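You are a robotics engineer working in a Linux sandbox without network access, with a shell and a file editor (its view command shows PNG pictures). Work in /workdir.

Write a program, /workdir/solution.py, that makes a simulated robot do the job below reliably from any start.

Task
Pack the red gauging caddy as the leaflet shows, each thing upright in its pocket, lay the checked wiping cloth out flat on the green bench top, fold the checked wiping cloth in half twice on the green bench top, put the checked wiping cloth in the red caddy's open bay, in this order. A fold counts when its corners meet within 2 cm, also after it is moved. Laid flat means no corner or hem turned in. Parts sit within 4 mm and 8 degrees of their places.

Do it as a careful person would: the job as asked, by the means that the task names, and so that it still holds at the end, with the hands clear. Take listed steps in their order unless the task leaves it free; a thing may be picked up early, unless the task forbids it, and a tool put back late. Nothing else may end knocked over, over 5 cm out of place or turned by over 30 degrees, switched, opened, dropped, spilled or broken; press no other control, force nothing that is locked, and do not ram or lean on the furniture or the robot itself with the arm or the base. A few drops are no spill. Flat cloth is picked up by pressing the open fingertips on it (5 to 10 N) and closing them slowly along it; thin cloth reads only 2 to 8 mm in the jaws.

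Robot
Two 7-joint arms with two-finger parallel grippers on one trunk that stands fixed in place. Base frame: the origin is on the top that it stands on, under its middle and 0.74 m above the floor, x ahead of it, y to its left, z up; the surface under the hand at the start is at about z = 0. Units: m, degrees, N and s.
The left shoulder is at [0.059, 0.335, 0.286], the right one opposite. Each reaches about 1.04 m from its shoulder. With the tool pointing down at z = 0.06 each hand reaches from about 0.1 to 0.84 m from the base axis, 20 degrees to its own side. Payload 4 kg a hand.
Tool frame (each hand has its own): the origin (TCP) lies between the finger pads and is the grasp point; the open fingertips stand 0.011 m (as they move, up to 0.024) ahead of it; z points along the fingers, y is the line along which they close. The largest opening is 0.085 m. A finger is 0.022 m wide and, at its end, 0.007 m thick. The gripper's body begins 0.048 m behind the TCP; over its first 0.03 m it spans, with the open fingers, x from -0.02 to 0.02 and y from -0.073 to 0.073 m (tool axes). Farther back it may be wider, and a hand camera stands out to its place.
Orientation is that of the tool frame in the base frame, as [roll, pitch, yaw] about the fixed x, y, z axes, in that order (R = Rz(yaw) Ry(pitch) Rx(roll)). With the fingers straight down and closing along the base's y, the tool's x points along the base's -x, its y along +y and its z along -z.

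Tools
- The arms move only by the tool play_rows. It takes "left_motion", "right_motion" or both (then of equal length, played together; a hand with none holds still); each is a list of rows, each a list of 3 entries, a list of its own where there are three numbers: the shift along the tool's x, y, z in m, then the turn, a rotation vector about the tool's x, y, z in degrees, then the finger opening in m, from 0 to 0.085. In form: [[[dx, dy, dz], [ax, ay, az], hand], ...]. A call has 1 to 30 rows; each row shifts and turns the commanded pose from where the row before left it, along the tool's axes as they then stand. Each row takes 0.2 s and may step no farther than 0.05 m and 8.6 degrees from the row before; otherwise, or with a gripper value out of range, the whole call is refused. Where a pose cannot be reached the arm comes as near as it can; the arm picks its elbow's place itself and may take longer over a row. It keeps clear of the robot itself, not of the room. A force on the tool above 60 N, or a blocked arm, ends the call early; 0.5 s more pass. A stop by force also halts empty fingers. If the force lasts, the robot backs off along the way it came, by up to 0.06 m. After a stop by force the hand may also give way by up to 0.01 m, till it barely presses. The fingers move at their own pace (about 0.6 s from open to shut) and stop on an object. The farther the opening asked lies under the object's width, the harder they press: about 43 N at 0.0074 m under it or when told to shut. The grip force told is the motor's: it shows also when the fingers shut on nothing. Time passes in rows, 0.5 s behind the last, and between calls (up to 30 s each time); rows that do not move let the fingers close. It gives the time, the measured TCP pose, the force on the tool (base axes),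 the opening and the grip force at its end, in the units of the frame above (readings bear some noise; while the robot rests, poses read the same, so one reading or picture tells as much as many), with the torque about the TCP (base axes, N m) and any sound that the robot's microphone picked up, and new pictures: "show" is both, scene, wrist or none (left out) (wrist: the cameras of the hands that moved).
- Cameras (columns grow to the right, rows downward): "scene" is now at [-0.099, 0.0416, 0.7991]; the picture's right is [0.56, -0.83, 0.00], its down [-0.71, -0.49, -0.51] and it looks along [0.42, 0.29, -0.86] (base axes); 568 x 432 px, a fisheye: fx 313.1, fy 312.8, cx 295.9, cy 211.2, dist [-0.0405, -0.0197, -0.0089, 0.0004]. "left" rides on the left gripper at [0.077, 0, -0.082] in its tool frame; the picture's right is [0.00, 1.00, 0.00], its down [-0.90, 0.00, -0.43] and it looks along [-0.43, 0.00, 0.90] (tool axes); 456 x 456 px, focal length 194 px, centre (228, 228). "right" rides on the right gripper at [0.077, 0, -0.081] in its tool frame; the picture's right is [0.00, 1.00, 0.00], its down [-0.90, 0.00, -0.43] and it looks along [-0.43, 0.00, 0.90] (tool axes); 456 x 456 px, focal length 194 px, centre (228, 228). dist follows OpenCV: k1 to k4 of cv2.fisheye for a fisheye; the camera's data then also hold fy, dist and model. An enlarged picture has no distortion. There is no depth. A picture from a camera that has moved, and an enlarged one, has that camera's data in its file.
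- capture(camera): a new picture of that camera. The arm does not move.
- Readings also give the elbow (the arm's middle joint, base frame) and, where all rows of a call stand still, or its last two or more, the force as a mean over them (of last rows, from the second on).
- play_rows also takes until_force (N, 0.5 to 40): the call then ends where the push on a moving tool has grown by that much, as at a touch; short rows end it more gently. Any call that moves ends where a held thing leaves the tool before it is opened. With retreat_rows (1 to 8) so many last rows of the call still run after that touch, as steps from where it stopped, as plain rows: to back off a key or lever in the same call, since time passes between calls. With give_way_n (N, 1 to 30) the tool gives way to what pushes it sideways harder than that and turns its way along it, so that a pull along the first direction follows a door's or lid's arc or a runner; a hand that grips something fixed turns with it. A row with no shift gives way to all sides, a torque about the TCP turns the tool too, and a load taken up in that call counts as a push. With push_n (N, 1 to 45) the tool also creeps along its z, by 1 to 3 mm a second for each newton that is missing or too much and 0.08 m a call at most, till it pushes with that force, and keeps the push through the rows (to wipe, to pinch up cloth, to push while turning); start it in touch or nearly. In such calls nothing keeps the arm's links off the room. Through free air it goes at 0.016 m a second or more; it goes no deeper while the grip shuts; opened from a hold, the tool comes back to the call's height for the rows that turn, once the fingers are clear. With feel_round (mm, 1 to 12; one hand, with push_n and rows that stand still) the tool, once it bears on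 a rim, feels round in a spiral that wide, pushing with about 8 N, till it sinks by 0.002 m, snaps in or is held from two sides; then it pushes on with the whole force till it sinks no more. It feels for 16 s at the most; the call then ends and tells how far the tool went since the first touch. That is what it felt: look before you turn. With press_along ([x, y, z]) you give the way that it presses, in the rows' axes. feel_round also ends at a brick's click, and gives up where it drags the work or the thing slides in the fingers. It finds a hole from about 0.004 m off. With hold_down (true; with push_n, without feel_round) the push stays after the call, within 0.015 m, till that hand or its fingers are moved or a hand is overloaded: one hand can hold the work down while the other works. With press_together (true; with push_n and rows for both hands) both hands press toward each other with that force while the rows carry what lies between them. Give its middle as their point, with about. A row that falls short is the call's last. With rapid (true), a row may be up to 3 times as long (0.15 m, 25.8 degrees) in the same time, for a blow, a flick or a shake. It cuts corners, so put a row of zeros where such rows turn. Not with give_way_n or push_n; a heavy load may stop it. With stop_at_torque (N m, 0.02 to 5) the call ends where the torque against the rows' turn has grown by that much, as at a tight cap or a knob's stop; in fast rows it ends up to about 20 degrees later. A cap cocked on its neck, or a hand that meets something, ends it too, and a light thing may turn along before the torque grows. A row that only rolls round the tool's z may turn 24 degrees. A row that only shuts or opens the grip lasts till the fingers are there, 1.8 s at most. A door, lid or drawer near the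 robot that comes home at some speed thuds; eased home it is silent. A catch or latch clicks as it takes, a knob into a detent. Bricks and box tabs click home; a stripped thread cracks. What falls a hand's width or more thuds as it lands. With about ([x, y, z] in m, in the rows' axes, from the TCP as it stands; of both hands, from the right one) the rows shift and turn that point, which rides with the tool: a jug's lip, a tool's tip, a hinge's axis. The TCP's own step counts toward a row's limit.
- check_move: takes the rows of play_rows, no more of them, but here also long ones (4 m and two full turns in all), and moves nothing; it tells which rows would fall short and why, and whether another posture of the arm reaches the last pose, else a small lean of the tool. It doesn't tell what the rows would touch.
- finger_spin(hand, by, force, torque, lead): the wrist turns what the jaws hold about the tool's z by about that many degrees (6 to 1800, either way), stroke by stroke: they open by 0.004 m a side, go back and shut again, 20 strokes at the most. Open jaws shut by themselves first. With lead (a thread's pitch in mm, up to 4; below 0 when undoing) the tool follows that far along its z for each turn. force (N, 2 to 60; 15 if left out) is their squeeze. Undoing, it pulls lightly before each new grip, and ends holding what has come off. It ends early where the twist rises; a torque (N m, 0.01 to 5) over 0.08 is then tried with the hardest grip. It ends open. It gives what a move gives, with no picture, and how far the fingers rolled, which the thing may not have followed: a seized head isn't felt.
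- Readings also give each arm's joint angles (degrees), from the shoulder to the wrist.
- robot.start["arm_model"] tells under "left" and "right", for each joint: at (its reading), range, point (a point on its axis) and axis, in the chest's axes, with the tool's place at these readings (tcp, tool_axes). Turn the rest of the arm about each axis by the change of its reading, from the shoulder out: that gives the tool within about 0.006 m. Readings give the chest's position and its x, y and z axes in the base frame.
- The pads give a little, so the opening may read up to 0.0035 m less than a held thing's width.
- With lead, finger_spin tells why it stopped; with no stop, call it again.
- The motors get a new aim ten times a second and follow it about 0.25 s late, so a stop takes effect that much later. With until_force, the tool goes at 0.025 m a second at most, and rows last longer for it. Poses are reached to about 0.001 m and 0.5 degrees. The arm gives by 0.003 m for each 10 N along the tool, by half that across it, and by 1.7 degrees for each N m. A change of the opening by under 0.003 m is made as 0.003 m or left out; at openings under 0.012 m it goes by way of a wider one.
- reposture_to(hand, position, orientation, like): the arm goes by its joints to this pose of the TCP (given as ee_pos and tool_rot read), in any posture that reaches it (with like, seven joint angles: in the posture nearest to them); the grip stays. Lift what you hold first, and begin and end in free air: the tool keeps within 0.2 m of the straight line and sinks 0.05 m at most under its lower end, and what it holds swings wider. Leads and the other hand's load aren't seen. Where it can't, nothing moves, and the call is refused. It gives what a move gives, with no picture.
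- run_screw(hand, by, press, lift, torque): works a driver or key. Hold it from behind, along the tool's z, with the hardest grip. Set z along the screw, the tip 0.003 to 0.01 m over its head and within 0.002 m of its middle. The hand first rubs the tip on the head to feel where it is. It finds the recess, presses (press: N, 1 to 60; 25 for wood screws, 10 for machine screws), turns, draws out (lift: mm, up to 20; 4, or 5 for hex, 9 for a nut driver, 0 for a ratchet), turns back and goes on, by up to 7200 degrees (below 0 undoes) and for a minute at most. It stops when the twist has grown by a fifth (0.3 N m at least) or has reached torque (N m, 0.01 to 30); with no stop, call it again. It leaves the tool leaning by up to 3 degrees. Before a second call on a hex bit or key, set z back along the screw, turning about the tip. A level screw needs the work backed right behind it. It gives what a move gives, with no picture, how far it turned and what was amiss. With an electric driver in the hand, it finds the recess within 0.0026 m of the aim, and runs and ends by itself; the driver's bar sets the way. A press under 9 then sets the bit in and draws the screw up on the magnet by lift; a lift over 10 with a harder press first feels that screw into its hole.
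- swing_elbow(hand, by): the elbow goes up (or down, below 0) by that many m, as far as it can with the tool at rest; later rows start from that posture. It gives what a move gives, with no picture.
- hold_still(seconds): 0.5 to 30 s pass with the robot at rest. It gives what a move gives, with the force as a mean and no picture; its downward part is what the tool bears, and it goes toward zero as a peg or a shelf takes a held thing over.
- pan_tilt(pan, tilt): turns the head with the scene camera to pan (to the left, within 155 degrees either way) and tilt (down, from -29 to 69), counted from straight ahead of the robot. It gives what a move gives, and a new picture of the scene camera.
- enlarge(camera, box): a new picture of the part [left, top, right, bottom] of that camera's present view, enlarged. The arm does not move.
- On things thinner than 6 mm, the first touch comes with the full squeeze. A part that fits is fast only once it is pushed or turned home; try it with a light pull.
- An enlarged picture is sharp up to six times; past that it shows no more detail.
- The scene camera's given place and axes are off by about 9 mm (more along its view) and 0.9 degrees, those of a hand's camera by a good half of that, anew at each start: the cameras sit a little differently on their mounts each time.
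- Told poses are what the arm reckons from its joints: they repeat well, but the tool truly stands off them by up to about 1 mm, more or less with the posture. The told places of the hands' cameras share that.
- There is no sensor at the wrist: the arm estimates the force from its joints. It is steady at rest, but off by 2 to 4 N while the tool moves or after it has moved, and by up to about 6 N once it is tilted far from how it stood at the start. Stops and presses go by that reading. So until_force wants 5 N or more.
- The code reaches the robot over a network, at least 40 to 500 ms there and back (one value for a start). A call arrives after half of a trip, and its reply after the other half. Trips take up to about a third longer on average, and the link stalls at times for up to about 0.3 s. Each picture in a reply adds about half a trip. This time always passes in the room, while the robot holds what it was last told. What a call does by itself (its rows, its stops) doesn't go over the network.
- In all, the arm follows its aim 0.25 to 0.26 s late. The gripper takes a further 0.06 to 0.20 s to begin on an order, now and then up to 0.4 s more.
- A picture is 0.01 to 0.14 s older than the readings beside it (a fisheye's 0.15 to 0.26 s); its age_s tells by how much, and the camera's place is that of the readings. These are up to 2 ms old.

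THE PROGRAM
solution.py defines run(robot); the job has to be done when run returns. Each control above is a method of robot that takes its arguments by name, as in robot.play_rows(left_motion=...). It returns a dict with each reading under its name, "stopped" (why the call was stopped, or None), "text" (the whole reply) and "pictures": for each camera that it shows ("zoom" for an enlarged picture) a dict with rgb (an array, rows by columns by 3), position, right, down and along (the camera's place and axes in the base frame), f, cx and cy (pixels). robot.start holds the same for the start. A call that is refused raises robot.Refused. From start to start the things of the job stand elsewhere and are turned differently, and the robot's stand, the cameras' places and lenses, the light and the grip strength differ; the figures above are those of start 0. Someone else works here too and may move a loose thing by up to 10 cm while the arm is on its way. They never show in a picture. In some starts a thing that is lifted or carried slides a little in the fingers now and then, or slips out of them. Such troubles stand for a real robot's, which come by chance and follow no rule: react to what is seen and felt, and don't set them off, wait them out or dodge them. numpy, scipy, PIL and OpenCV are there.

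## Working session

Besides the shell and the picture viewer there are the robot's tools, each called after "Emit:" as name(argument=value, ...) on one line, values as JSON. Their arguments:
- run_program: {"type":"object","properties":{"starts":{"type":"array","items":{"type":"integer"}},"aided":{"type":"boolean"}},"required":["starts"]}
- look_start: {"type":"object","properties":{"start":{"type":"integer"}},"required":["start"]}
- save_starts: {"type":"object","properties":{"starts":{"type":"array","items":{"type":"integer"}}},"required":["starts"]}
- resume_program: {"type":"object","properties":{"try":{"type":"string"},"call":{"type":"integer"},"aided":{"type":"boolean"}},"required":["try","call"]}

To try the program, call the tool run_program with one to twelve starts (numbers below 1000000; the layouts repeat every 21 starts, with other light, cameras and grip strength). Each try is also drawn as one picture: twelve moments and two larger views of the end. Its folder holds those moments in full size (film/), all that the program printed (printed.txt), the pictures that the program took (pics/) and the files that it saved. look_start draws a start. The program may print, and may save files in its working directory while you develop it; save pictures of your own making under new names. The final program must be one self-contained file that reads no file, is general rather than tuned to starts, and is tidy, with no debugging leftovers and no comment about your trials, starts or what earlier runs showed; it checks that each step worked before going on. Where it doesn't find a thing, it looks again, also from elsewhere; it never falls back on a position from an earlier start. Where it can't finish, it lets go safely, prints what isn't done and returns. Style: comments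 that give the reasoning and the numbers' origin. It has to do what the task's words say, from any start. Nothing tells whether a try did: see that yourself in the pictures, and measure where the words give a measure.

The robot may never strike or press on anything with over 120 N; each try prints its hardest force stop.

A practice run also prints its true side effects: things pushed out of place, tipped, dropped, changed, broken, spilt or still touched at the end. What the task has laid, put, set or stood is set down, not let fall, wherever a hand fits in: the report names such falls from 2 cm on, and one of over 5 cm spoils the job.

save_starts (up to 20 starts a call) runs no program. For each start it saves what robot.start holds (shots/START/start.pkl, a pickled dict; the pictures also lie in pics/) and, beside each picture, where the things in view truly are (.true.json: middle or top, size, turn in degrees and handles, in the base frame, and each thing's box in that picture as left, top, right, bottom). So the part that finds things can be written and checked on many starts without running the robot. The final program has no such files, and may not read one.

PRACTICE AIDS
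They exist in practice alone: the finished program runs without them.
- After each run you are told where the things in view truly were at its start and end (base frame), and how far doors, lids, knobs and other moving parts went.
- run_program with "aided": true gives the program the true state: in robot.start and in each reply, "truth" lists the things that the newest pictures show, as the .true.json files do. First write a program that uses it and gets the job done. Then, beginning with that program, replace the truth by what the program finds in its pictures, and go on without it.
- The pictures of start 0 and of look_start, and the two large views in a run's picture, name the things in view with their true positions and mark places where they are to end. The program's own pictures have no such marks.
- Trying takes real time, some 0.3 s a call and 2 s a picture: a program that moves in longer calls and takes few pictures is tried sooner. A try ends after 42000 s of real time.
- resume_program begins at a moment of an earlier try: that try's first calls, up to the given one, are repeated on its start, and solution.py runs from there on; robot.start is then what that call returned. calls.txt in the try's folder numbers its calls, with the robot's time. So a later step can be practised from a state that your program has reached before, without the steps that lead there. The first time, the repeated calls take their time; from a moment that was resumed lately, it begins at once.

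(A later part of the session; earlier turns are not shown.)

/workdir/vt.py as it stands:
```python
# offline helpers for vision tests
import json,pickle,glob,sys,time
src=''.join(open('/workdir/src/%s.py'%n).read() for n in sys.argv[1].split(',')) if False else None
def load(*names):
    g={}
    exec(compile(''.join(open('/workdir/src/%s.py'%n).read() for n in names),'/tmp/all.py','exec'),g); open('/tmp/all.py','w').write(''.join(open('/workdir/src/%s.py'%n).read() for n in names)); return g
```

```bash
cd /workdir; cat src/p6.py src/p9.py; echo ------; cat dev.py devc.py x1.py x2.py; cat mk2.py cl.sh pl.sh
```

```text
# ---------------------------------------------------------------- folding and stowing

# The first fold: the pinches' way as pairs of how far they are across the bench
# and how high. The cloth hangs free from 0.155 on.
HANGING = ((-0.01, 0.04), (-0.06, 0.11), (-0.11, 0.155), (-0.135, 0.155))
LAYING = ((-0.13, 0.14), (-0.09, 0.12), (-0.04, 0.08), (0.01, 0.035), (0.03, 0.008))
MID_SHIFT = {"left": -0.002, "right": -0.002}
# Lifting a gripped edge off the bench: its way inward, its height, and the tool's
# pitch. The tool stands up early, so that the edge's free ends drape backward.
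PAGE_RISE = ((0.005, 0.016, 45), (0.02, 0.03, 85), (0.045, 0.045, 115), (0.08, 0.072, 122), (0.108, 0.1, 120))
HANG_RISE = ((0.002, 0.018, 45), (0.01, 0.038, 80), (0.028, 0.06, 90), (0.055, 0.087, 90), (0.09, 0.112, 90),
             (0.115, 0.16, 90), (0.1, 0.22, 90))
# Into the bay: how far the fingertips are toward its outer wall from its middle, and how high.
STOWING = ((0.174, 0.22), (0.164, 0.185), (0.104, 0.165), (0.044, 0.125), (-0.008, 0.07), (-0.052, 0.016))
PAGE_GRIP, PAGE_TWIST, STOW_GRIP = 0.05, 15, 0.025


class Folder(Spreader):
    """Folds the flat cloth twice and lays it in the bay."""

    def place_sheet(self, view):
        """Slide the flat cloth until the right hand reaches the middle of its near hem.
        The fingers lead by 0.07: a flat cloth that is turned on the spot rucks up."""
        bench, goal = self.room.bench, self.spot_at(0.073, 0.211)
        for _ in range(5):
            sheet = view.sheet()
            if not view.fills(sheet, SHEET):
                raise GiveUp("the cloth does not lie flat")
            turn = np.clip(sheet.yaw - bench.yaw, 3, 20) + bench.yaw - sheet.yaw
            shift = goal + towards(sheet.yaw + turn) * SIDE / 2 - sheet.at
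            if abs(shift @ bench.u) < 0.008 and abs(shift @ bench.v) < 0.014 and abs(turn) < 5:
                return view, sheet
            lead = unit(shift) * 0.07
            self.slide(sheet.at + lead, left_of(lead), [(sheet.at + shift + yawed(turn) @ lead, 1.6 * turn)])
            view = self.see_cloth(sheet.at + shift)
        raise GiveUp("the cloth could not be slid within reach of both hands")

    def pinch_hem(self, hand, sheet, sides, rot):
        """Pinch up the middle of the far hem (left hand) or the near one (right).
        The hand's own camera finds that middle by the checks, to about 0.001."""
        rig, end = self.rig, 1 if hand == "left" else -1
        middle = Place(sheet.world([end * SIDE / 2, 0, 0.002]), sheet.yaw)
        self.travel(hand, fingers_at(middle.at, rot) - rot[:, 2] * 0.12, rot, OPEN)
        checks = patch((-0.004 * end, -0.055 * end), (-CHECK, CHECK), 0, 20)
        view = TopView(rig.look_closely(hand, rig.look(hand), middle.world(checks * 1.3)), middle.at, 0.1, 0.0005)
        better, agreement = match_checks(view, middle, checks, sides)
        middle = better if agreement > 0.5 else middle
        point = flat(middle.world([-0.0125 if hand == "left" else 0.0205, MID_SHIFT[hand], 0]))
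        return point, self.pinch(hand, point, rot, 0.038)

    def hem_attitudes(self, yaw, lean):
        """Both hands lean toward the robot, to reach; their cameras are on the far side."""
        return [attitude(yaw + 180, -towards(yaw) * angle) for angle in (18, lean)]

    def fold_once(self, view):
        """Pinch the middles of two opposite hems, lift until the halves hang side by
        side, and lay them down sideways. They then match by their own weight."""
        rig, bench = self.rig, self.room.bench
        for _ in range(4):
            view, sheet = self.place_sheet(view)
            near = sheet.world([0.02 - SIDE / 2, 0, 0])
            lean = next((angle for angle in range(38, 48) for rot in self.hem_attitudes(sheet.yaw, angle)[1:]
                         if in_reach("right", fingers_at(near, rot), rot)), 48)
            left_rot, right_rot = self.hem_attitudes(sheet.yaw, lean)
            sides = view.blue_sides(sheet)
            far, width = self.pinch_hem("left", sheet, sides, left_rot)
            pinches = {"left": far}
            if 0.0021 < width < 0.0055:
                self.raise_right_elbow(fingers_at(near, right_rot) - right_rot[:, 2] * 0.28, right_rot)
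                near, width = self.pinch_hem("right", sheet, sides, right_rot)
                pinches["right"] = near
                if 0.0017 < width < 0.0045:
                    break
            for hand in pinches:
                self.unpinch(hand)
            self.park("right")
            for hand, point in pinches.items():
                inward, across = unit(sheet.at - point), towards(sheet.yaw + 90)
                self.smooth(point + inward * 0.01 - across * 0.035, across)
            view = self.see_cloth(sheet.at)
        else:
            raise GiveUp("the cloth could not be pinched for its first fold")
        span, yaw = length(far - near) - 0.002, bearing(far - near)
        spot, spot_yaw = self.spot_at(0.084, 0.214), bench.yaw + 10

        def go(stations, step, opening=0.0):
            ways = {hand: [] for hand in HANDS}
            for (across, height), share in stations:
                point = near + (spot - near) * share + towards(spot_yaw + 90) * across + UP * height
                heading = yaw + (spot_yaw - yaw) * share
                rots = self.hem_attitudes(heading, lean + (44 - lean) * share)
                for hand, rot, out in zip(HANDS, rots, (span, 0)):
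                    ways[hand].append((fingers_at(point + towards(heading) * out, rot), rot, opening))
            rig.play(rig.rows(ways, step, 8))

        go(zip(HANGING, (0, 0.5, 1, 1)), 0.02)
        go([(station, 1) for station in LAYING], 0.012)
        go([(LAYING[-1], 1)] * 4 + [((LAYING[-1][0], 0.06), 1)], 0.02, 0.04)
        self.park("right")
        return self.see_cloth(Place(spot, spot_yaw).world([0.14, LAYING[-1][0] - 0.08, 0])), spot_yaw

    def raise_right_elbow(self, point, rot):
        """Leaning that far, the right arm reaches on only with its elbow up and inward."""
        self.travel("right", point, rot, OPEN)
        try:
            self.rig.last = self.rig.robot.reposture_to(
                hand="right", position=point.tolist(), like=[65, 40, 25, 85, -30, 35, 13],
                orientation=Rotation.from_matrix(rot).as_euler("xyz", degrees=True).tolist())
        except self.rig.robot.Refused:
            pass

    def slide_to_edge(self, view, size, yaw, goal):
        """Slide and turn the folded cloth, which lies at about that yaw, to a place
        at the bench's edge. It turns while it is still 0.05 inside."""
        bench = self.room.bench
        for attempt in range(5):
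            place = view.rectangle(size, yaw + np.arange(-15, 16, 3))
            if not view.fills(place, size):
                raise GiveUp("the cloth's fold is not neat")
            turn, shift = wrap(goal.yaw - place.yaw), goal.at - place.at
            if abs(turn) < 5 and abs(shift @ bench.v) < 0.004 and abs(shift @ bench.u) < 0.02:
                return place
            turn += np.clip(turn / 2, -3, 3)
            legs = [(goal.at - bench.v * 0.05 + bench.u * 0.025 * (size == STRIP), turn), (goal.at, turn)]
            self.slide(place.at, towards(place.yaw), legs if abs(turn) > 20 else legs[1:])
            view, yaw = self.see_cloth(goal.at), goal.yaw
        raise GiveUp("the cloth could not be slid to the bench's edge")

    def grip_overhang(self, point, inward, pitch, opening):
        """Take all layers by their faces where they jut over the bench's edge, with the
        tool nearly level. Gives the tool's heading, or None if it holds nothing."""
        rig, heading = self.rig, heading_across(point, inward)
        rot = attitude(heading, inward * (pitch - 90))
        grip = fingers_at(point, rot)
        outside = grip - inward * 0.035
        self.travel("left", outside + UP * 0.1, rot, opening)
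        rig.move("left", [(outside + UP * height, rot, None) for height in (0.05, 0, -0.004)])
        rig.move("left", [(grip - UP * 0.004, rot, None)], step=0.02)
        rig.move("left", [(grip - UP * 0.002, rot, 0.04), (grip, rot, 0.02)] + [(grip, rot, 0.0)] * 4)
        if 0.001 < rig.width("left") < 0.015:
            return heading
        rig.move("left", [(grip, rot, opening)] * 3 + [(outside, rot, None), (outside + UP * 0.1, rot, None)], step=0.02)
        return None

    def fold_again(self, view, yaw):
        """Slide the strip's far end over the bench's edge, take it there, and turn it
        like a page until its corners lie on those of the other end."""
        rig, bench = self.rig, self.room.bench
        # 0.034 of overhang stands out stiffly; from 0.04 on it droops.
        goal = Place(self.spot_at(0.179, SIDE / 2 - 0.034), bench.yaw + 90)
        for _ in range(3):
            strip = self.slide_to_edge(view, STRIP, yaw, goal)
            inward, spine = -towards(strip.yaw), towards(strip.yaw + 90)
            lying = strip.world([0.002 - SIDE / 2, 0.004 - STRIP[1] / 2 + PAGE_GRIP, 0])
            start = lying + inward * (bench.edge + 0.005 - lying @ bench.v) / (inward @ bench.v)
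            heading = self.grip_overhang(start + UP * 0.002, inward, 15, 0.06)
            if heading is not None:
                break
            view, yaw = self.see_cloth(goal.at), goal.yaw
        else:
            raise GiveUp("the cloth could not be gripped for its second fold")
        # The jaws hold what lies beyond their tips, and that much they stop short.
        end = lying - spine * 0.003 - inward * (SIDE - length(start - lying) + 0.002)
        radius = length(end - start) / 2
        arc = [(radius * (1 + np.sin(angle)), 0.92 * radius * np.cos(angle) + 0.004 + 0.014 * np.sin(angle), 120)
               for angle in np.radians(np.arange(0, 91, 15))]
        way = []
        for gone, height, pitch in list(PAGE_RISE) + arc:
            # On the way the edge is twisted, so that its longer free part trails.
            twist = PAGE_TWIST * np.clip(min(gone / 0.03, (2 * radius - gone) / 0.08), 0, 1)
            rot = attitude(heading + twist, inward * (pitch - 90))
            way.append((fingers_at(start + unit(end - start) * gone + UP * height, rot), rot, None))
        rig.move("left", way, step=0.015)
        point, rot = rig.pose("left")
        back = point - rot[:, 2] * 0.045
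        rig.move("left", [(point, rot, 0.038)] * 3 + [(back, rot, None), (back + UP * 0.04, rot, None)], step=0.015)
        return self.see_cloth(strip.world([-SIDE / 4, 0, 0])), strip.yaw

    def stow(self, view, yaw):
        """Take the packet by its four long hems, so that its layers cannot shift, let
        it hang, and draw it in over the bay's outer wall, which keeps it flat."""
        rig, bench, caddy = self.rig, self.room.bench, self.room.caddy
        goal = Place(self.spot_at(0.154, PACKET[0] / 2 - 0.032), bench.yaw + 180)
        for _ in range(3):
            packet = self.slide_to_edge(view, PACKET, yaw, goal)
            start = bench.at(packet.at @ bench.u + STOW_GRIP, bench.edge + 0.005)
            heading = self.grip_overhang(start + UP * 0.004, -bench.v, 12, 0.065)
            if heading is not None:
                break
            view, yaw = self.see_cloth(goal.at), goal.yaw
        else:
            raise GiveUp("the folded cloth could not be gripped")
        way = []
        for gone, height, pitch in HANG_RISE:
            rot = attitude(heading, bench.v * (90 - pitch))
            way.append((fingers_at(start - bench.v * gone + UP * height, rot), rot, None))
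        rig.move("left", way, step=0.015)
        bay, outward = caddy.world(BAY_MIDDLE), towards(caddy.yaw + 90)
        tips = [bay + bench.u * STOW_GRIP + outward * out + UP * height for out, height in STOWING]
        rots = [attitude(heading, lean_to_reach("left", tip + UP * fingertip(0))) for tip in tips]
        way = [(fingers_at(tip, rot), rot, None) for tip, rot in zip(tips, rots)]
        rig.move("left", [(way[0][0] + bench.u * 0.11 - outward * 0.03, rots[0], None)] + way[:2], step=0.025)
        rig.move("left", way[2:], step=0.013)
        # As the jaws open the hand gives way, so that the inner finger stays put.
        point, rot = rig.pose("left")
        free = point + UP * 0.003 + outward * 0.016
        rig.move("left", [(point + outward * 0.007, rot, 0.018)] + [(free, rot, 0.036)] * 3
                 + [(free + UP * 0.08, rot, None)], step=0.012)

    def is_stowed(self):
        """Whether cloth covers a packet's worth of the bay's red floor, and none of its rim."""
        rig, caddy = self.rig, self.room.caddy
        bay = caddy.world(BAY_MIDDLE)
        self.travel("left", *self.viewpoint("left", bay, 0.33), OPEN)
        view = TopView(rig.look_closely("left", rig.look("left"), bay + rings((0.15, 0))), bay, 0.2, 0.001, 0.015)
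        cloth = view.seen & (view.warm < 0.12) & (view.green > -0.08) & (view.green < 0.065) & (view.light > -0.8)
        floor = caddy.world(BAY_MIDDLE + patch((-0.095, 0.095), (-0.095, 0.095), 0.015, 40))
        rim = caddy.world(BAY_MIDDLE + np.vstack([patch((-0.1, 0.1), (0.1, 0.1), CADDY_SIZE[2], 20)]
                                                 + [patch((x, x), (-0.08, 0.1), CADDY_SIZE[2], 20) for x in (-0.1, 0.1)]))
        return view.read(cloth, floor).mean() * 0.19 ** 2 / (SIDE / 2) ** 2, view.read(cloth, rim).mean()


# ---------------------------------------------------------------- the job

class Job(Packer, Folder):
    def do(self):
        self.get_bearings()
        self.pack()
        self.park("right")
        view, yaw = self.fold_once(self.spread())
        self.stow(*self.fold_again(view, yaw))
        self.is_stowed()


def run(robot):
    Job(Rig(robot)).do()
------


# ======== development hooks (never in the final file)
import json, time, os, functools, traceback
np.set_printoptions(precision=1, suppress=True, linewidth=220)
LOG = open('log.txt', 'w'); DAT = open('data.jsonl', 'w'); T0 = time.time(); DEV = {'truth': {}, 'n': 0, 'depth': 0}
BM = np.array([[1, 1, 0], [-1, 1, 0], [0, 0, 2 ** .5]]) / 2 ** .5
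def log(*a): print('%5.1f' % DEV.get('t', 0), *a, file=LOG, flush=True)
def mm(x): return ','.join('%.1f' % (k * 1000) for k in x)
def show(x):
    if isinstance(x, Thing): return '<%s %s>' % (x.kind.name, mm(x.place.at))
    if isinstance(x, Kind): return x.name
    if isinstance(x, Place): return '(%s y%.1f)' % (mm(x.at), x.yaw)
    if isinstance(x, Grip): return 'G(%s tip%.0f sl%.0f tilt%d %d>%d m%.1f)' % (x.hand, x.tip * 1000, x.slack * 1000, x.tilt, x.taking, x.putting, x.merit * 1000)
    if isinstance(x, np.ndarray): return mm(x) if x.ndim == 1 and len(x) < 7 else '[..]'
    if isinstance(x, (tuple, list)): return '[' + ' '.join(show(k) for k in x[:6]) + ']'
    if isinstance(x, (float, np.floating)): return '%.4g' % x
    if isinstance(x, (bool, np.bool_, int, str, np.integer)) or x is None: return str(x)
    return '_'
def trace(owner, *names):
    for name in names:
        def wrapf(f, name=name):
            @functools.wraps(f)
            def g(*a, **k):
                before = ' '.join(s for s in map(show, a) if s != '_'); r = f(*a, **k); log(name, before, '->', show(r)); return r
            return g
        if owner is None: globals()[name] = wrapf(globals()[name])
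        else: setattr(owner, name, wrapf(getattr(owner, name)))
def ticket(n, tag):
    for i in range(100):
        try: os.mkdir('/tmp/ticket_%s_%d' % (tag, i)); return i % n
        except FileExistsError: pass
class Spy:
    def __init__(s, robot): s.r = robot; s.start = robot.start; s.Refused = robot.Refused; s.last = robot.start; s.seen(robot.start)
    def seen(s, r):
        used = set()
        for t in r.get('truth') or []:
            if 'centre' in t and 'cloth' not in t['name']:
                old = DEV['truth'].setdefault(t['name'], []); c = np.array(t['centre'])
                if len(old) < (2 if 'bottle' in t['name'] else 1) and all(length(o['centre'] - c) > .03 for o in old): old.append(t); continue
                if 'bottle' in t['name']:
                    allb = [x for x in r['truth'] if x['name'] == t['name']]
                    if len(allb) == 2: DEV['truth'][t['name']] = allb
                    if t['tilt'] > 5: log('   TRUE bottle tilt', t['tilt'], mm(c))
                    continue
                o = old[0]; d = length(o['centre'] - c)
                if d > .0025 or abs(o['tilt'] - t['tilt']) > 2:
                    if t['foot_top_z'][0] < .004 or t['tilt'] > 3 or t['name'] in ('gauging caddy', 'leaflet'): log('   TRUE', t['name'], mm(o['centre']), '>', mm(c), 'tilt', t['tilt'], 'yaw', t['yaw'], 'foot', t['foot_top_z'][0])
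                    old[0] = t
            elif 'cloth' in t['name']: DEV['cloth'] = t
    def __getattr__(s, name):
        def call(**k):
            r = getattr(s.r, name)(**k); DEV['n'] += 1
            if name == 'check_move':
                bad = [x for key, x in r.items() if 'short' in key]
                if bad: log('   check', str(bad)[:110])
                return r
            if 't' in r: DEV['t'] = r['t']
            if 'left_ee_pos' in r: s.last = r
            s.seen(r)
            if name == 'play_rows' and (r['stopped'] or 'feel_round' in k or 'until_force' in k and DEV.get('verbose')):
                h = 'left' if 'left_motion' in k else 'right'
                log('   #%d' % DEV['n'], h, 'feel' if 'feel_round' in k else '', mm(r[h + '_ee_pos']), 'w %.1f' % (r[h + '_grip_width'] * 1000), 'F', np.array(r[h + '_ft_force']), str(r['stopped'])[:70])
            for cam, p in (r.get('pictures') or {}).items():
                c = k.get('camera', cam); f = 'p%03d_%s%s.png' % (DEV['n'], c, 'Z' if cam == 'zoom' else '')
                cv2.imwrite(f, p['rgb'][:, :, ::-1])
                print(json.dumps(dict(file=f, camera=c, t=DEV.get('t'), tag=DEV.get('tag'), mount=DEV['rig'].mount[c].tolist() if 'rig' in DEV else None, rot=s.last.get(c + '_tool_rot'), pos=s.last.get(c + '_ee_pos'), width=s.last.get(c + '_grip_width'), truth=r.get('truth'),
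                                      cam={a: np.array(x).tolist() for a, x in p.items() if a != 'rgb'}), default=lambda x: np.array(x).tolist()), file=DAT, flush=True)
            return r
        return call
_move = Rig.move
def move(self, hand, way, *a, **k):
    r = _move(self, hand, way, *a, **k); e = self.pose(hand)[0] - way[-1][0]
    if not r and length(e) > .008 and 'push_n' not in k: log('   SHORT', hand, mm(e), self.last[hand + '_joint angles'])
    return r
Rig.move = move
def truth_err(thing):
    T = DEV['truth'].get(thing.kind.name, [])
    return min((flat(thing.place.at - t['centre']) for t in T), key=length)[:2] if T else []
# ---- cloth hooks
def C(): return np.array(DEV['cloth']['own_corners']) if 'cloth' in DEV else np.zeros((4, 3))
def uvz(p): return ','.join('%.0f' % (k * 1000) for k in np.asarray(p) @ BM.T)
def cl(tag):
    c = C(); t = DEV.get('cloth', {}); D = np.linalg.norm(c[:, None] - c[None], axis=2) * 1000
    if D.max() < 90: s = 'SPREAD %.0f (01 %.0f 02 %.0f 03 %.0f 12 %.0f 13 %.0f 23 %.0f)' % (D.max(), D[0, 1], D[0, 2], D[0, 3], D[1, 2], D[1, 3], D[2, 3])
    elif max(D[0, 3], D[1, 2]) < 90:
        e = unit(flat(c[0] + c[3] - c[1] - c[2])); d = left_of(e); s = 'PAIRS 2-1 %.0f,%.0f 3-0 %.0f,%.0f len %.0f' % (*(np.array([e, d]) @ (c[2] - c[1]) * 1000), *(np.array([e, d]) @ (c[3] - c[0]) * 1000), length(c[0] + c[3] - c[1] - c[2]) * 500)
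    else: s = ''
    log('  CL', tag, s, ' '.join(uvz(p) for p in c), 'open', t.get('lies_open'), 'top', t.get('top_z'))
def after(owner, name, post, pre=None):
    f = getattr(owner, name)
    @functools.wraps(f)
    def g(*a, **k):
        if pre: pre(*a, **k)
        r = f(*a, **k); post(r, *a, **k); return r
    setattr(owner, name, g)
def tagged(owner, *names):
    for name in names: after(owner, name, lambda *a, **k: None, lambda *a, name=name, **k: (DEV.__setitem__('tag', name), log('==', name)))
tagged(Spreader, 'spread'); tagged(Folder, 'fold_once', 'fold_again', 'stow')
after(Spreader, 'see_cloth', lambda v, s, c: (log('see #%d' % DEV['n'], 'area %.2f' % (v.area / SIDE ** 2), 'mid', uvz(v.middle), 'edge %.1f' % (s.room.bench.edge * 1000), 'byaw %.1f' % s.room.bench.yaw,
      'edge err %.1f' % (((s.room.bench.at(v.middle @ s.room.bench.u, s.room.bench.edge) @ BM.T)[1] - .28) * 1000)), cl('seen')))
def rect_log(p, v, size, yaws):
    if size != SHEET: log('  rect', uvz(p.at), 'yaw %.1f' % (p.yaw - 45), 'true in rect', ' '.join('%.0f,%.0f' % tuple(q[:2] * 1000) for q in p.local(C())))
after(ClothView, 'rectangle', rect_log)
after(ClothView, 'sheet', lambda p, v: log('  sheet', uvz(p.at), 'yaw %.1f' % (p.yaw - 45), 'true in sheet', ' '.join('%.0f,%.0f' % tuple(q[:2] * 1000) for q in p.local(C()))))
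after(ClothView, 'fills', lambda r, v, p, size: log('  fills', r, mm(v.shortfalls(p, size)), 'beyond %.1f' % (np.percentile(v.beyond(p, size), 98) * 1000)))
after(ClothView, 'flaps', lambda r, v, p: log('  flaps', ['reach %.0f err %s' % (f.reach * 1000, mm(min((flat(f.tip - c) for c in C()), key=length)[:2])) for f in r]))
after(Spreader, 'pinch', lambda r, s, h, p, rot, w: log('  pinch', h, uvz(p), 'w %.1f' % (r * 1000)))
after(Spreader, 'slide', lambda r, s, p, line, legs, *a: log('  slide', uvz(p), [(uvz(q), round(float(t))) for q, t in legs]))
after(Spreader, 'turn_back', lambda *a: cl('turned')); after(Spreader, 'brush_out', lambda *a: cl('brushed'))
def hem_log(r, s, hand, sheet, sides, rot):
    c = DEV['c0']; a, b = sorted(c, key=lambda q: q @ towards(sheet.yaw) * (1 if hand == 'left' else -1))[2:]
    log('  hem', hand, 'sides', sides, 'pinch - true middle', mm(((r[0] - (a + b) / 2) @ yawed(sheet.yaw))[:2]), 'hem len %.0f' % (length(a - b) * 1000))
after(Folder, 'pinch_hem', hem_log, lambda *a: DEV.__setitem__('c0', C()))
after(Folder, 'grip_overhang', lambda r, s, p, *a: (log('  overhang', uvz(p), 'w %.1f' % (s.rig.width('left') * 1000), r is not None), cl('gripped')))
after(Folder, 'is_stowed', lambda r, s: (log('stowed', r), cl('END')))
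_play = Rig.play
def play(self, rows, **k):
    w = DEV.get('worker'); 
    if w and DEV.get('tag') in ('spread', 'fold_once', 'fold_again', 'stow'):
        for hand, rs in rows.items():
            p, R = self.pose(hand); worst = (1, None)
            for sh, tu, op in rs:
                p = p + R @ sh; R = R @ Rotation.from_rotvec(tu, degrees=True).as_matrix(); b = hand_balls(op); m = p + b[:, :3] @ R.T
                room = w.room; gaps = {'leaflet': room.leaflet_gap(m)}
                if DEV['tag'] != 'stow': gaps['caddy'] = box_gap(m, room.caddy, CADDY_SIZE[0] / 2, CADDY_SIZE[1] / 2, CADDY_SIZE[2])
                for t in room.things: gaps[t.kind.name] = t.gap(m)
                for n, g in gaps.items():
                    if (g - b[:, 3]).min() < worst[0]: worst = ((g - b[:, 3]).min(), n)
            if worst[0] < .01: log('   NEAR', hand, worst[1], '%.0f' % (worst[0] * 1000))
    r = _play(self, rows, **k)
    if len(rows) == 2: cl('both')
    return r
Rig.play = play
def spy(points):
    rig = DEV['rig']
    if 'wide' not in DEV: DEV['wide'] = rig.look('scene')
    rig.look_closely('scene', DEV['wide'], points)
trace(None, 'calibrate', 'locate_caddy'); trace(Packer, 'plan', 'take', 'put_in', 'is_seated', 'missing' ) if False else trace(Packer, 'plan', 'take', 'put_in', 'is_seated')
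_c = Packer.confirm
def confirm(self, thing, grip):
    e = truth_err(thing); r = _c(self, thing, grip); log('confirm', r, 'err before', mm(e), 'after', mm(truth_err(thing))); return r
Packer.confirm = confirm
_s = Worker.survey
def survey(self):
    _s(self); log('survey', [(t.kind.name[-6:], mm(truth_err(t))) for t in self.room.things if not t.packed], 'missing', [k.name for k in self.missing()], show(self.room.leaflet))
Worker.survey = survey
_p = Packer.put_in
def put_in(self, grip, step):
    log('  held w %.1f' % (self.rig.width(grip.hand) * 1000), 'aim', mm(grip.pose(self.seat(step), grip.putting)[0])); return _p(self, grip, step)
Packer.put_in = put_in
def run(robot):
    DEV['verbose'] = True
    rig = DEV['rig'] = Rig(Spy(robot)); w = Packer(rig)
    try:
        w.get_bearings(); w.pack(); w.park('left'); w.park('right'); rig.look('scene'); log('DONE')
    except GiveUp as e: log('GIVEUP', e)
    except Exception: log(traceback.format_exc())
    log('real', time.time() - T0)
def run(robot):
    global STOW_GRIP, LAYING
    v = ticket(12, 'x2a'); STOW_GRIP = [.015, .022, .028][v % 3]
    if v % 2: LAYING = ((-.135, .143), (-.085, .133), (-.04, .11), (0, .07), (.03, .03), (.045, .008))
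    log('VAR', v, STOW_GRIP, LAYING[-1])
    rig = DEV['rig'] = Rig(Spy(robot)); w = DEV['worker'] = Job(rig)
    try:
        w.get_bearings()
        try: w.pack(); log('PACKED')
        except GiveUp as e: log('GIVEUP', e)
        except Exception: log(traceback.format_exc())
        w.park('right')
        view, yaw = w.fold_once(w.spread())
        w.stow(*w.fold_again(view, yaw)); w.is_stowed(); w.park('left'); log('DONE')
    except GiveUp as e: log('GIVEUP', e)
    except Exception: log(traceback.format_exc())
    log('real', time.time() - T0)
# mk2.py [exp.py] -> solution.py = src/p*.py (+ dev.py + exp)
import sys,glob
s=''.join(open(f).read() for f in sorted(glob.glob('/workdir/src/p*.py')))
if len(sys.argv)>1: s+=open('/workdir/dev.py').read()+''.join(open(f).read() for f in sys.argv[1:])
open('/workdir/solution.py','w').write(s); compile(s,'solution.py','exec')
#!/bin/bash
# cl.sh batch start from-tag [regex]
sed -n "/== $3/,\$p" runs/$1_start$2/log.txt | grep -v "TRUE dip" | grep -E "${4:-.}" | sed -E 's/ +/ /g' | cut -c1-${W:-170}
#!/bin/bash
# pl.sh batch start [regex]  compact log
grep -v "TRUE dip bottle" runs/$1_start$2/log.txt | grep -E "${3:-.}" | sed -E 's/stopped in row ([0-9]+) \((left|right) hand\): the force on the tool changed.*/F-stop r\1/; s/; the commanded pose.*//; s/stopped in row ([0-9]+) \((left|right) hand\)/r\1/; s/,0\.0>/>/g; s/ +/ /g' | cut -c1-${W:-150}
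```

```bash
cd /workdir; cat src/p2.py; cat fake.py off.py
```

```text
# ---------------------------------------------------------------- the rigid things

def rings(*profile):
    """Points on a turned body, from pairs of radius and height."""
    return np.array([towards(a) * r + UP * z for r, z in profile for a in range(0, 360, 15)])


def block(size, rounding=0.0):
    """Points on a box that stands on the origin, with rounded edges."""
    signs = np.array(list(itertools.product((-1, 1), repeat=3)))
    core = signs * (np.array(size) / 2 - rounding) + UP * size[2] / 2
    ball = [unit(v) for v in itertools.product((-1, 0, 1), repeat=3) if any(v)]
    return np.unique((core[:, None] + rounding * np.array(ball)).reshape(-1, 3), axis=0)


@dataclass(frozen=True, eq=False)
class Kind:
    """One sort of thing; the sizes are measured from close pictures."""
    name: str
    tiers: tuple       # radius and top of the cylinders that enclose it, from the foot up
    painted: np.ndarray  # points on the part that has the tell-tale colour
    colour: tuple      # its hue, the span allowed round it, and its least strength
    banded: bool       # whether a label or band may cut that colour in two
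    grips: tuple       # heights for the fingertips and the widths there, best first
    round: bool = True

    @property
    def height(self):
        return self.tiers[-1][1]


BOTTLE = Kind("dip bottle", ((0.023, 0.076), (0.014, 0.095)),
              rings((0.01375, 0.079), (0.01375, 0.094), (0.013, 0.095)), (184, 30, 0.28), False,
              ((0.042, 0.045), (0.052, 0.045), (0.080, 0.0275)))
TAPE = Kind("dip tape", ((0.031, 0.064),), block((0.024, 0.060, 0.064), 0.004), (35, 20, 0.36), False,
            ((0.036, 0.024), (0.036, 0.060)), round=False)
GREEN_TUB = Kind("water paste tub", ((0.0195, 0.052),),
                 rings((0.018, 0), (0.019, 0.001), (0.0195, 0.051), (0.0185, 0.052)), (104, 22, 0.33), True,
                 ((0.034, 0.039),))
PINK_TUB = Kind("fuel paste tub", ((0.0165, 0.058),),
                rings((0.015, 0), (0.016, 0.001), (0.0165, 0.057), (0.0155, 0.058)), (-70, 22, 0.24), True,
                ((0.036, 0.033),))
WEIGHT = Kind("dip weight", ((0.011, 0.088),),
              rings((0.010, 0), (0.011, 0.001), (0.011, 0.072), (0.0045, 0.088)), (42, 26, 0.25), True,
              ((0.048, 0.022), (0.060, 0.022)))
TORCH = Kind("safety torch", ((0.0135, 0.07), (0.016, 0.096)),
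             rings((0.0125, 0), (0.0133, 0.001), (0.016, 0.076), (0.016, 0.096)), (2, 19, 0.27), True,
             ((0.070, 0.032),))
THERMOMETER = Kind("cased thermometer", ((0.007, 0.12), (0.009, 0.136)),
                   rings((0.009, 0.121), (0.009, 0.134), (0.0075, 0.136)), None, False,
                   ((0.108, 0.018),))
# The thermometer starts in a black holder that is screwed to the bench.
HOLDER_RADIUS, HOLDER_HEIGHT, HOLDER_FLOOR = 0.0225, 0.05, 0.004

# The caddy's own x runs across it and its y from the pockets to the open bay.
CADDY_SIZE = (0.202, 0.344, 0.038)
BAY_FLOOR, POCKET_FLOOR, BLOCK_TOP = 0.004, 0.008, 0.035
BLOCK_MIDDLE = np.array([0.0, -0.097, BLOCK_TOP])
BAY_MIDDLE = np.array([0.0, 0.071, 0.0])
# The leaflet's steps in their order: what goes where, and the pocket's width.
POCKETS = [(BOTTLE, (0.068, -0.134), 0.0467), (BOTTLE, (0.006, -0.134), 0.0467),
           (TAPE, (-0.072, -0.130), 0.0248), (GREEN_TUB, (0.070, -0.060), 0.0386),
           (PINK_TUB, (0.018, -0.060), 0.0326), (WEIGHT, (-0.028, -0.054), 0.0224),
           (TORCH, (-0.070, -0.058), 0.0274), (THERMOMETER, (-0.031, -0.098), 0.0144)]
SLOT_LENGTH = 0.0607
# The leaflet is an A3 sheet on an easel; it faces its own +y and leans back.
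LEAFLET_HALF, LEAFLET_SIDE = 0.21, ((0.0965, 0.0), (-0.0375, 0.265), (-0.0965, 0.0))
LEAFLET = np.array([[x, y, z] for x in (-LEAFLET_HALF, LEAFLET_HALF) for y, z in LEAFLET_SIDE])


@dataclass
class Bench:
    """The bench top: u runs along it away from the robot, v across it to the
    left, where its edge is free. Both count from the base frame's origin."""
    yaw: float
    near: float
    far: float
    wall: float
    edge: float

    @property
    def u(self):
        return towards(self.yaw)

    @property
    def v(self):
        return towards(self.yaw + 90)

    def at(self, u, v, z=0.0):
        return self.u * u + self.v * v + UP * z

    def corners(self, inset=0.0):
        return np.array([self.at(u, v) for u in (self.near + inset, self.far - inset)
                         for v in (self.wall + inset, self.edge - inset)])


def find_bench(picture):
    """The rectangle round the green that lies about the robot."""
    view = TopView(picture, np.array([0.35, 0.3, 0.0]), 1.0, 0.004)
    parts = view.blobs(view.opened(view.bench(), 0.03), 0.01)
    if not parts:
        return None
    # Arms and things cut the top into pieces; green farther off is something else.
    whole = parts[0]
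    for part in parts[1:]:
        if np.linalg.norm(part[:, None] - whole[None], axis=2).min() * view.cell < 0.3:
            whole = np.vstack([whole, part])
    box = view.points(cv2.boxPoints(cv2.minAreaRect(whole)))
    side = max(box[1] - box[0], box[2] - box[1], key=length)
    side = unit(side) * np.sign(side @ box.mean(0))
    along, across = box @ side, box @ left_of(side)
    return Bench(bearing(side), along.min(), along.max(), across.min(), across.max())


def patch(xs, ys, z, count=8):
    """A grid of points on a level rectangle."""
    return np.array([[x, y, z] for x in np.linspace(*xs, count) for y in np.linspace(*ys, count)])


def find_caddy(view):
    """The caddy from its red bay and the dark block of pockets beside it."""
    red = view.coloured(-32, 20, 0.35)
    dark = view.seen & ~red & ~view.bench() & (view.light < -0.35)
    marks = [(red, patch((-0.09, 0.09), (-0.015, 0.16), 0.02)),
             (dark, patch((-0.092, 0.092), (-0.163, -0.031), BLOCK_TOP))]
    starts = [Place(view.points(bay.mean(0)) - yawed(yaw) @ BAY_MIDDLE, yaw)
              for bay in view.blobs(view.opened(red, 0.03), 0.006)[:3] for yaw in range(0, 360, 30)]
    place, score = fit_marks(view, marks, starts)
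    return place if score > 0.6 else None


def find_leaflet(view, bench):
    """The leaflet from the edges of its paper against the bench top. Behind it
    is a wall of the same shade, so the rest of its outline tells nothing."""
    paper = (view.seen & view.silhouette(bench.corners(0.02)) & (view.green < 0.06)
             & (view.light > -0.25) & (np.hypot(view.green, view.warm) < 0.16))
    paper = view.opened(view.closed(view.opened(paper, 0.008), 0.02), 0.04)
    rim = view.grown(paper, 0.012) & view.grown(view.bench() & ~paper, 0.012)
    near, far = LEAFLET[:3], LEAFLET[3:]
    edges = [np.linspace(near[0], far[0], 36)]
    for foot, top, back in (near, far):
        edges += [np.linspace(foot, (foot + top) / 2, 12), np.linspace(foot, back, 12)]
    # Any corner of the paper may be a corner of the sheet's foot.
    starts = [Place(corner - yawed(bench.yaw + turn) @ foot, bench.yaw + turn)
              for blob in view.blobs(paper, 0.02)
              for corner in view.points(cv2.approxPolyDP(blob, 0.012 / view.cell, True)[:, 0])
              for foot in (near[0], far[0]) for turn in range(-40, 41, 8)]
    place, score = fit_marks(view, [(rim, np.vstack(edges))], starts)
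    return place if score > 0.3 else None


def sightings(view, kind, foot=0.0, hidden_below=0.0):
    """All places where something of this kind seems to stand upright with its
    foot at that height, each with its overlap, best first."""
    white = (view.light > 0.08) & (np.hypot(view.green, view.warm) < 0.09) | (view.rgb.min(-1) > 248)
    white = view.opened(view.seen & white, 0.012)
    if kind.colour is None:
        mask = white
    else:
        # The caddy's red blurs into other hues at its edges.
        mask = view.coloured(*kind.colour) & ~view.grown(view.opened(view.coloured(-32, 12, 0.4), 0.002), 0.004)
        mask = view.closed(mask, 0.004) if kind.banded else view.opened(mask, 0.002)

    def joined(pairs, gap):
        return [hull(np.vstack([one, other])) for one, other in pairs
                if np.linalg.norm(one[:, None] - other[None], axis=2).min() * view.cell < gap]

    blobs = [hull(blob) for blob in view.blobs(mask, 0.00006)[:12]]
    if kind.banded:
        blobs += joined(itertools.combinations(blobs[:6], 2), 0.07)
    if kind is TORCH:
        # Its lens may glare so that the thin rim round it is lost.
        blobs += joined(itertools.product(blobs, view.blobs(white, 0.0003)[:20]), 0.008)
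    points = kind.painted.copy()
    points[:, 2] = np.maximum(points[:, 2], hidden_below - foot)
    middle = foot + (points[:, 2].min() + points[:, 2].max()) / 2
    found = []
    for blob in blobs:
        ray = view.points((blob.min(0) + blob.max(0)) / 2) - view.eye
        at = flat(view.eye + ray * (middle - view.eye[2]) / ray[2]) + UP * foot
        fits = [fit_outline(view, blob, points, Place(at, yaw), not kind.round, 0.0007)
                for yaw in ((0,) if kind.round else (0, 45, 90, 135))]
        found.append(max(fits, key=lambda fit: fit[1]))
    return sorted(found, key=lambda fit: -fit[1])


# ---------------------------------------------------------------- the pockets as a gauge

def caddy_edges(filled, with_rim):
    """Points on the edges of the pockets from `filled` on, and on the block's
    border; their normals toward the lighter or redder side; which are border."""
    rows = []

    def rectangle(middle, size, border, sides):
        for side in sides:
            normal = towards(side)
            reach, half = abs(normal[:2]) @ size / 2, abs(normal[1::-1]) @ size / 2 - 0.004
            for shift in np.arange(-half, half, 0.004):
                rows.append((flat(middle) + normal * reach + left_of(normal) * shift, normal, border))

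    for kind, middle, width in POCKETS[filled:]:
        if kind.round:
            for angle in np.linspace(0, 360, int(width * 1200), endpoint=False):
                rows.append((flat(middle) + towards(angle) * width / 2, towards(angle), False))
        else:
            rectangle(middle, (width, SLOT_LENGTH), False, (0, 90, 180, 270))
    if with_rim:
        rectangle(BLOCK_MIDDLE, (0.194, 0.142), True, (0, 90, 180, 270))
    points, normals, border = map(np.array, zip(*rows))
    return points + UP * BLOCK_TOP, normals, border


def edge_layers(rgb):
    """What rises across a pocket's edge (lightness) and the border (redness)."""
    logs = np.log(rgb + 5)
    return logs.mean(-1), (logs[..., 0] - logs[..., 1]) / 2


def search_edges(picture, caddy, edges, span):
    """The place within `span` and 6 degrees where most edges rise as they should,
    and the share that do."""
    points, normals, border = edges
    view = TopView(picture, caddy.world(BLOCK_MIDDLE), 0.14 + span, 0.001, BLOCK_TOP)
    slopes = []
    for layer in edge_layers(view.rgb):
        slope = np.array([ndimage.gaussian_filter(layer, 1.5, order) for order in ((0, 1), (1, 0))])
        slopes.append(slope / np.hypot(np.hypot(*slope), 0.03) * view.seen)
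    reach, best = int(span / view.cell), (caddy, -np.inf)
    for turn in np.arange(-6, 6.1, 1.5):
        place = caddy.moved([0, 0, turn])
        corners = np.round(view.cells(place.world(points))).astype(int) - reach
        total = sum(np.tensordot(normal[:2], slopes[int(b)][:, y:y + 2 * reach + 1, x:x + 2 * reach + 1], 1)
                    for (x, y), normal, b in zip(corners, normals @ yawed(place.yaw).T, border))
        y, x = np.unravel_index(total.argmax(), total.shape)
        if total.max() > best[1]:
            best = (place.moved(np.array([x - reach, y - reach]) * view.cell), total.max())
    return best[0], best[1] / len(points)


def snap_edges(picture, caddy, edges, reach):
    """The pixels where the edges truly lie, and which of them were found."""
    points, normals, border = edges
    steps = np.arange(-reach - 0.001, reach + 0.001, 0.0002)
    pixels = picture.pixel(caddy.world(points[:, None] + normals[:, None] * steps[:, None]))
    light, red = (ndimage.map_coordinates(layer, [pixels[..., 1], pixels[..., 0]], order=1, cval=np.nan)
                  for layer in edge_layers(picture.rgb))
    rise = ndimage.gaussian_filter1d(np.where(border[:, None], red, light), 2, order=1)[:, 5:-5]
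    peak = np.nan_to_num(rise).argmax(1)
    found = (np.nan_to_num(rise).max(1) > 0.01) & (peak > 0) & (peak < rise.shape[1] - 1)
    # From the bay's side the block's flank shows, as dark as its top.
    found &= ~(border & (normals[:, 1] > 0.5) & (caddy.local(picture.eye)[1] > points[:, 1]))
    return pixels[np.arange(len(peak)), peak + 5][found], found


def edge_errors(picture, caddy, edges, snapped):
    """How far each found edge lies beside the model's, in units of its scatter."""
    pixels, found = snapped
    off = caddy.local(picture.on_level(pixels, BLOCK_TOP)) - edges[0][found]
    return (off * edges[1][found]).sum(1) / (0.0018 * (picture.eye[2] - BLOCK_TOP))


def softened(errors):
    """Errors whose squares grow only slowly for a wrong edge."""
    return np.sign(errors) * np.sqrt(np.log1p(errors ** 2))


def locate_caddy(picture, guess, filled, span):
    """The caddy's place in one picture, and the share of its edges that agree."""
    edges = caddy_edges(filled, True)
    caddy, _ = search_edges(picture, guess, edges, span)
    for reach in (0.003, 0.0015):
        snapped = snap_edges(picture, caddy, edges, reach)
        if snapped[1].sum() < 20:
            return guess, 0.0
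        fit = least_squares(lambda x: softened(edge_errors(picture, caddy.moved(x), edges, snapped)),
                            np.zeros(3), x_scale=[1, 1, 500])
        caddy = caddy.moved(fit.x)
    return caddy, (abs(fit.fun) < 1.3).sum() / len(edges[0])


def calibrate(pictures, guess, mount_scatter, caddy_known=False):
    """A camera's mount error, the caddy's place and the share of edges that agree,
    from pictures of the empty pockets. Seen with the hand turned different ways,
    the mount's error turns along while the caddy stays."""
    edges, rimmed = caddy_edges(0, False), caddy_edges(0, True)

    def search(picture, depth):
        picture.correct(np.concatenate([picture.carrier.T @ picture.data["along"] * depth, np.zeros(3)]))
        return search_edges(picture, guess, rimmed, 0.05)

    # An error along the view changes the scale, which a plain search cannot bridge.
    depth = max(np.arange(-0.018, 0.019, 0.006), key=lambda d: search(pictures[0], d)[1])
    places = [search(picture, depth)[0] for picture in pictures]
    # The unknowns count in units of their scatter. Each picture has a small error
    # of its own, since the tool stands up to 1 mm off its told pose.
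    scatter = np.concatenate([[1e-5, 1e-5, 1e-3] if caddy_known else [0.05, 0.05, 10], mount_scatter]
                             + [[0.0006] * 3 + [0.0015] * 3] * len(pictures))

    def errors(scaled, snaps, soften):
        unknown = scaled * scatter
        parts = [scaled]
        for picture, snapped, own in zip(pictures, snaps, unknown[9:].reshape(-1, 6)):
            picture.correct(unknown[3:9] + own)
            parts.append(soften(edge_errors(picture, guess.moved(unknown[:3]), edges, snapped)) / 2)
        return np.concatenate(parts)

    scaled = np.zeros(len(scatter))
    for reach, soften in ((0.003, np.asarray), (0.003, softened), (0.0015, softened)):
        snaps = [snap_edges(picture, place, edges, reach) for picture, place in zip(pictures, places)]
        scaled = least_squares(errors, scaled, args=(snaps, soften), max_nfev=15).x
        agreeing = (abs(errors(scaled, snaps, np.asarray)[len(scaled):]) < 1).sum()
        places = [guess.moved((scaled * scatter)[:3])] * len(pictures)
    return (scaled * scatter)[3:9], places[0], agreeing / len(edges[0]) / len(pictures)
# dry run of the cloth code on a kinematic fake with a drawn cloth
import sys,os
os.makedirs('/tmp/fk',exist_ok=True); src=open('/workdir/solution.py').read(); os.chdir('/tmp/fk'); exec(src)
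class Fake:
    class Refused(Exception): pass
    def __init__(s):
        s.P={'left':[np.array([.43,.55,.25]),attitude(230)],'right':[np.array([.3,-.15,.5]),attitude(217)]}; s.w={'left':.085,'right':.085}; s.t=0
        s.cloth=Place(np.array([.78,.09,0])@BM,68); s.size=SHEET; s.start=s.reply()
    def reply(s,**k):
        r={'t':s.t,'stopped':None}
        for h,(p,R) in s.P.items(): r.update({h+'_ee_pos':p.tolist(),h+'_tool_rot':Rotation.from_matrix(R).as_euler('xyz',degrees=True).tolist(),h+'_grip_width':max(s.w[h],.0025),h+'_ft_force':[0,0,0],h+'_joint angles':[0]*7})
        c=s.cloth.world(CORNERS*[*s.size,0]/2)
        r['truth']=[{'name':'cloth','own_corners':c.tolist(),'lies_open':1,'top_z':0}]; r.update(k); return r
    def play_rows(s,left_motion=None,right_motion=None,**k):
        for h,rows in(('left',left_motion),('right',right_motion)):
            if rows is None: continue
            assert 0<len(rows)<=30; json.dumps(rows); json.dumps(k)
            for sh,tu,op in rows:
                assert length(sh)<=.05 and length(tu)<=8.6 and 0<=op<=.085,(sh,tu,op)
                p,R=s.P[h]; q=p+R@sh; Q=R@Rotation.from_rotvec(tu,degrees=True).as_matrix()
                if k.get('push_n')==7:
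                    a=wrap(heading_and_lean(Q)[0]-heading_and_lean(R)[0])*(.65 if s.size==SHEET else .97); s.cloth=Place(flat(q)+yawed(a)@flat(s.cloth.at-p),s.cloth.yaw+a)
                if 'until_force' in k: q[2]=max(q[2],fingers_at(UP*.001,Q,op)[2])
                d=wrist_distance(h,q,Q); wt=wrist_turn(h,q,heading_and_lean(Q)[0])
                if not .25<d<.715 or not 15<wt<345: print('REACH',DEV.get('tag'),h,uvz(q),'%.3f'%d,'%.0f'%wt)
                s.P[h]=[q,Q]; s.w[h]=op
            s.t+=.2*len(rows)/(2 if left_motion and right_motion else 1)
        if left_motion and right_motion and left_motion[-1][2]>0:
            a,b=(flat(s.P[h][0]+s.P[h][1][:,2]*.024) for h in HANDS); y=bearing(a-b); s.cloth=Place((a+b)/2-towards(y+90)*.07,y); s.size=STRIP
        if left_motion and left_motion[0][2]==.038 and DEV['tag']=='fold_again': s.cloth=Place(s.cloth.world([-SIDE/4,0,0]),s.cloth.yaw); s.size=PACKET
        s.t+=.7; return s.reply()
    def reposture_to(s,hand,position,orientation,like): return s.reply()
    def check_move(s,**k): return {}
    def shot(s,cam,box):
        p,R=s.P[cam] if cam!='scene' else s.P['right']; k=456/(box[2]-box[0]); ax=np.array([[0,1,0],[-.9026,0,-.4305],[-.4305,0,.9026]])@R.T
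        d=dict(position=(p+R@CAMERA_AT).tolist(),right=ax[0],down=ax[1],along=ax[2],f=194*k,cx=(228-box[0])*k,cy=(228-box[1])*k,rgb=np.zeros((456,456,3),np.uint8))
        X=Picture(d,np.eye(3),np.zeros(6)).on_level(np.dstack(np.meshgrid(np.arange(456.),np.arange(456.))),0.002)
        im=np.where((X@BM[1]<.28)[...,None],[120,150,128],[150,150,150]).astype(float); l=s.cloth.local(X)
        wave=np.cos(2*np.pi*(l[...,:2]+STRIPE)/CHECK).sum(-1)[...,None]; m=(abs(l[...,:2])<np.array(s.size)/2).all(-1)
        im[m]=(np.array([170,178,195])-wave*[25,17,4])[m]; d['rgb']=im.astype(np.uint8); return d
    def capture(s,camera): return s.reply(pictures={camera:s.shot(camera,[0,0,456,456])})
    def enlarge(s,camera,box): return s.reply(pictures={'zoom':s.shot(camera,box)})
f=Fake(); rig=DEV['rig']=Rig(Spy(f)); w=DEV['worker']=Job(rig)
w.room=Room(Bench(45,-.24,1.24,-.42,.275),Place(np.array([.269,.375,0]),45),Place(np.array([.55,.12,0]),45))
w.room.things=[Thing(k,Place(w.seat(i),45),True) for i,(k,_,_) in enumerate(POCKETS)]
DEV['tag']='spread'; h=f.cloth.world([-SIDE/2,-SIDE/2,0]); fl=Flap(h+towards(113)*.2,np.array([towards(-100),towards(170)]),h,np.array([towards(68),towards(158)]))
w.turn_back(fl,0); w.brush_out(fl,0); w.brush_out(fl,1)
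try:
    view,yaw=w.fold_once(w.spread()); w.stow(*w.fold_again(view,yaw)); w.is_stowed(); w.park('left')
finally: print(open('log.txt').read())
# offline access to whole-try pictures
from vt import *
globals().update(load('p0','p1','p2','p3','p4','p5')); np.set_printoptions(precision=1,suppress=True,linewidth=200)
BM = np.array([[1, 1, 0], [-1, 1, 0], [0, 0, 2 ** .5]]) / 2 ** .5
def recs(run): return [dict(json.loads(l),dir='runs/'+run) for l in open('runs/%s/data.jsonl'%run)]
def pic(d):
    data=dict(d['cam']); data['rgb']=cv2.imread(d['dir']+'/'+d['file'])[:,:,::-1]
    car=np.array([data['right'],data['down'],data['along']]).T if d['camera']=='scene' else Rotation.from_euler('xyz',d['rot'],degrees=True).as_matrix()
    return Picture(data,car,np.array(d['mount']))
def cloth(d): return next((t for t in d['truth'] or [] if 'cloth' in t['name']),None)
def room(D):
    lf=[t for d in D for t in d['truth'] or [] if t['name']=='leaflet'][0]
    return Room(Bench(45,-.24,1.24,-.42,.289),Place(np.array([.269,.375,0]),45),Place(flat(lf['centre']),lf['yaw']+180))
def draw(v,pts=(),col=(0,0,255),im=None):
    if im is None: im=np.ascontiguousarray(v.rgb[...,::-1]).astype(np.uint8)
    for p in getattr(v,'outline',[]): x,y=v.cells(p+UP*v.height).round().astype(int); im[y,x]=(0,255,255)
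    for p in pts: cv2.circle(im,tuple(v.cells(np.array(p)).round().astype(int).tolist()),3,col,1)
    return im
def sheet(ims,cols,size,out='/tmp/a.png'):
    ims=[cv2.resize(i,(size,size),interpolation=cv2.INTER_AREA) for i in ims]
    while len(ims)%cols: ims.append(ims[0]*0)
    cv2.imwrite(out,np.vstack([np.hstack(ims[i:i+cols]) for i in range(0,len(ims),cols)]))
```

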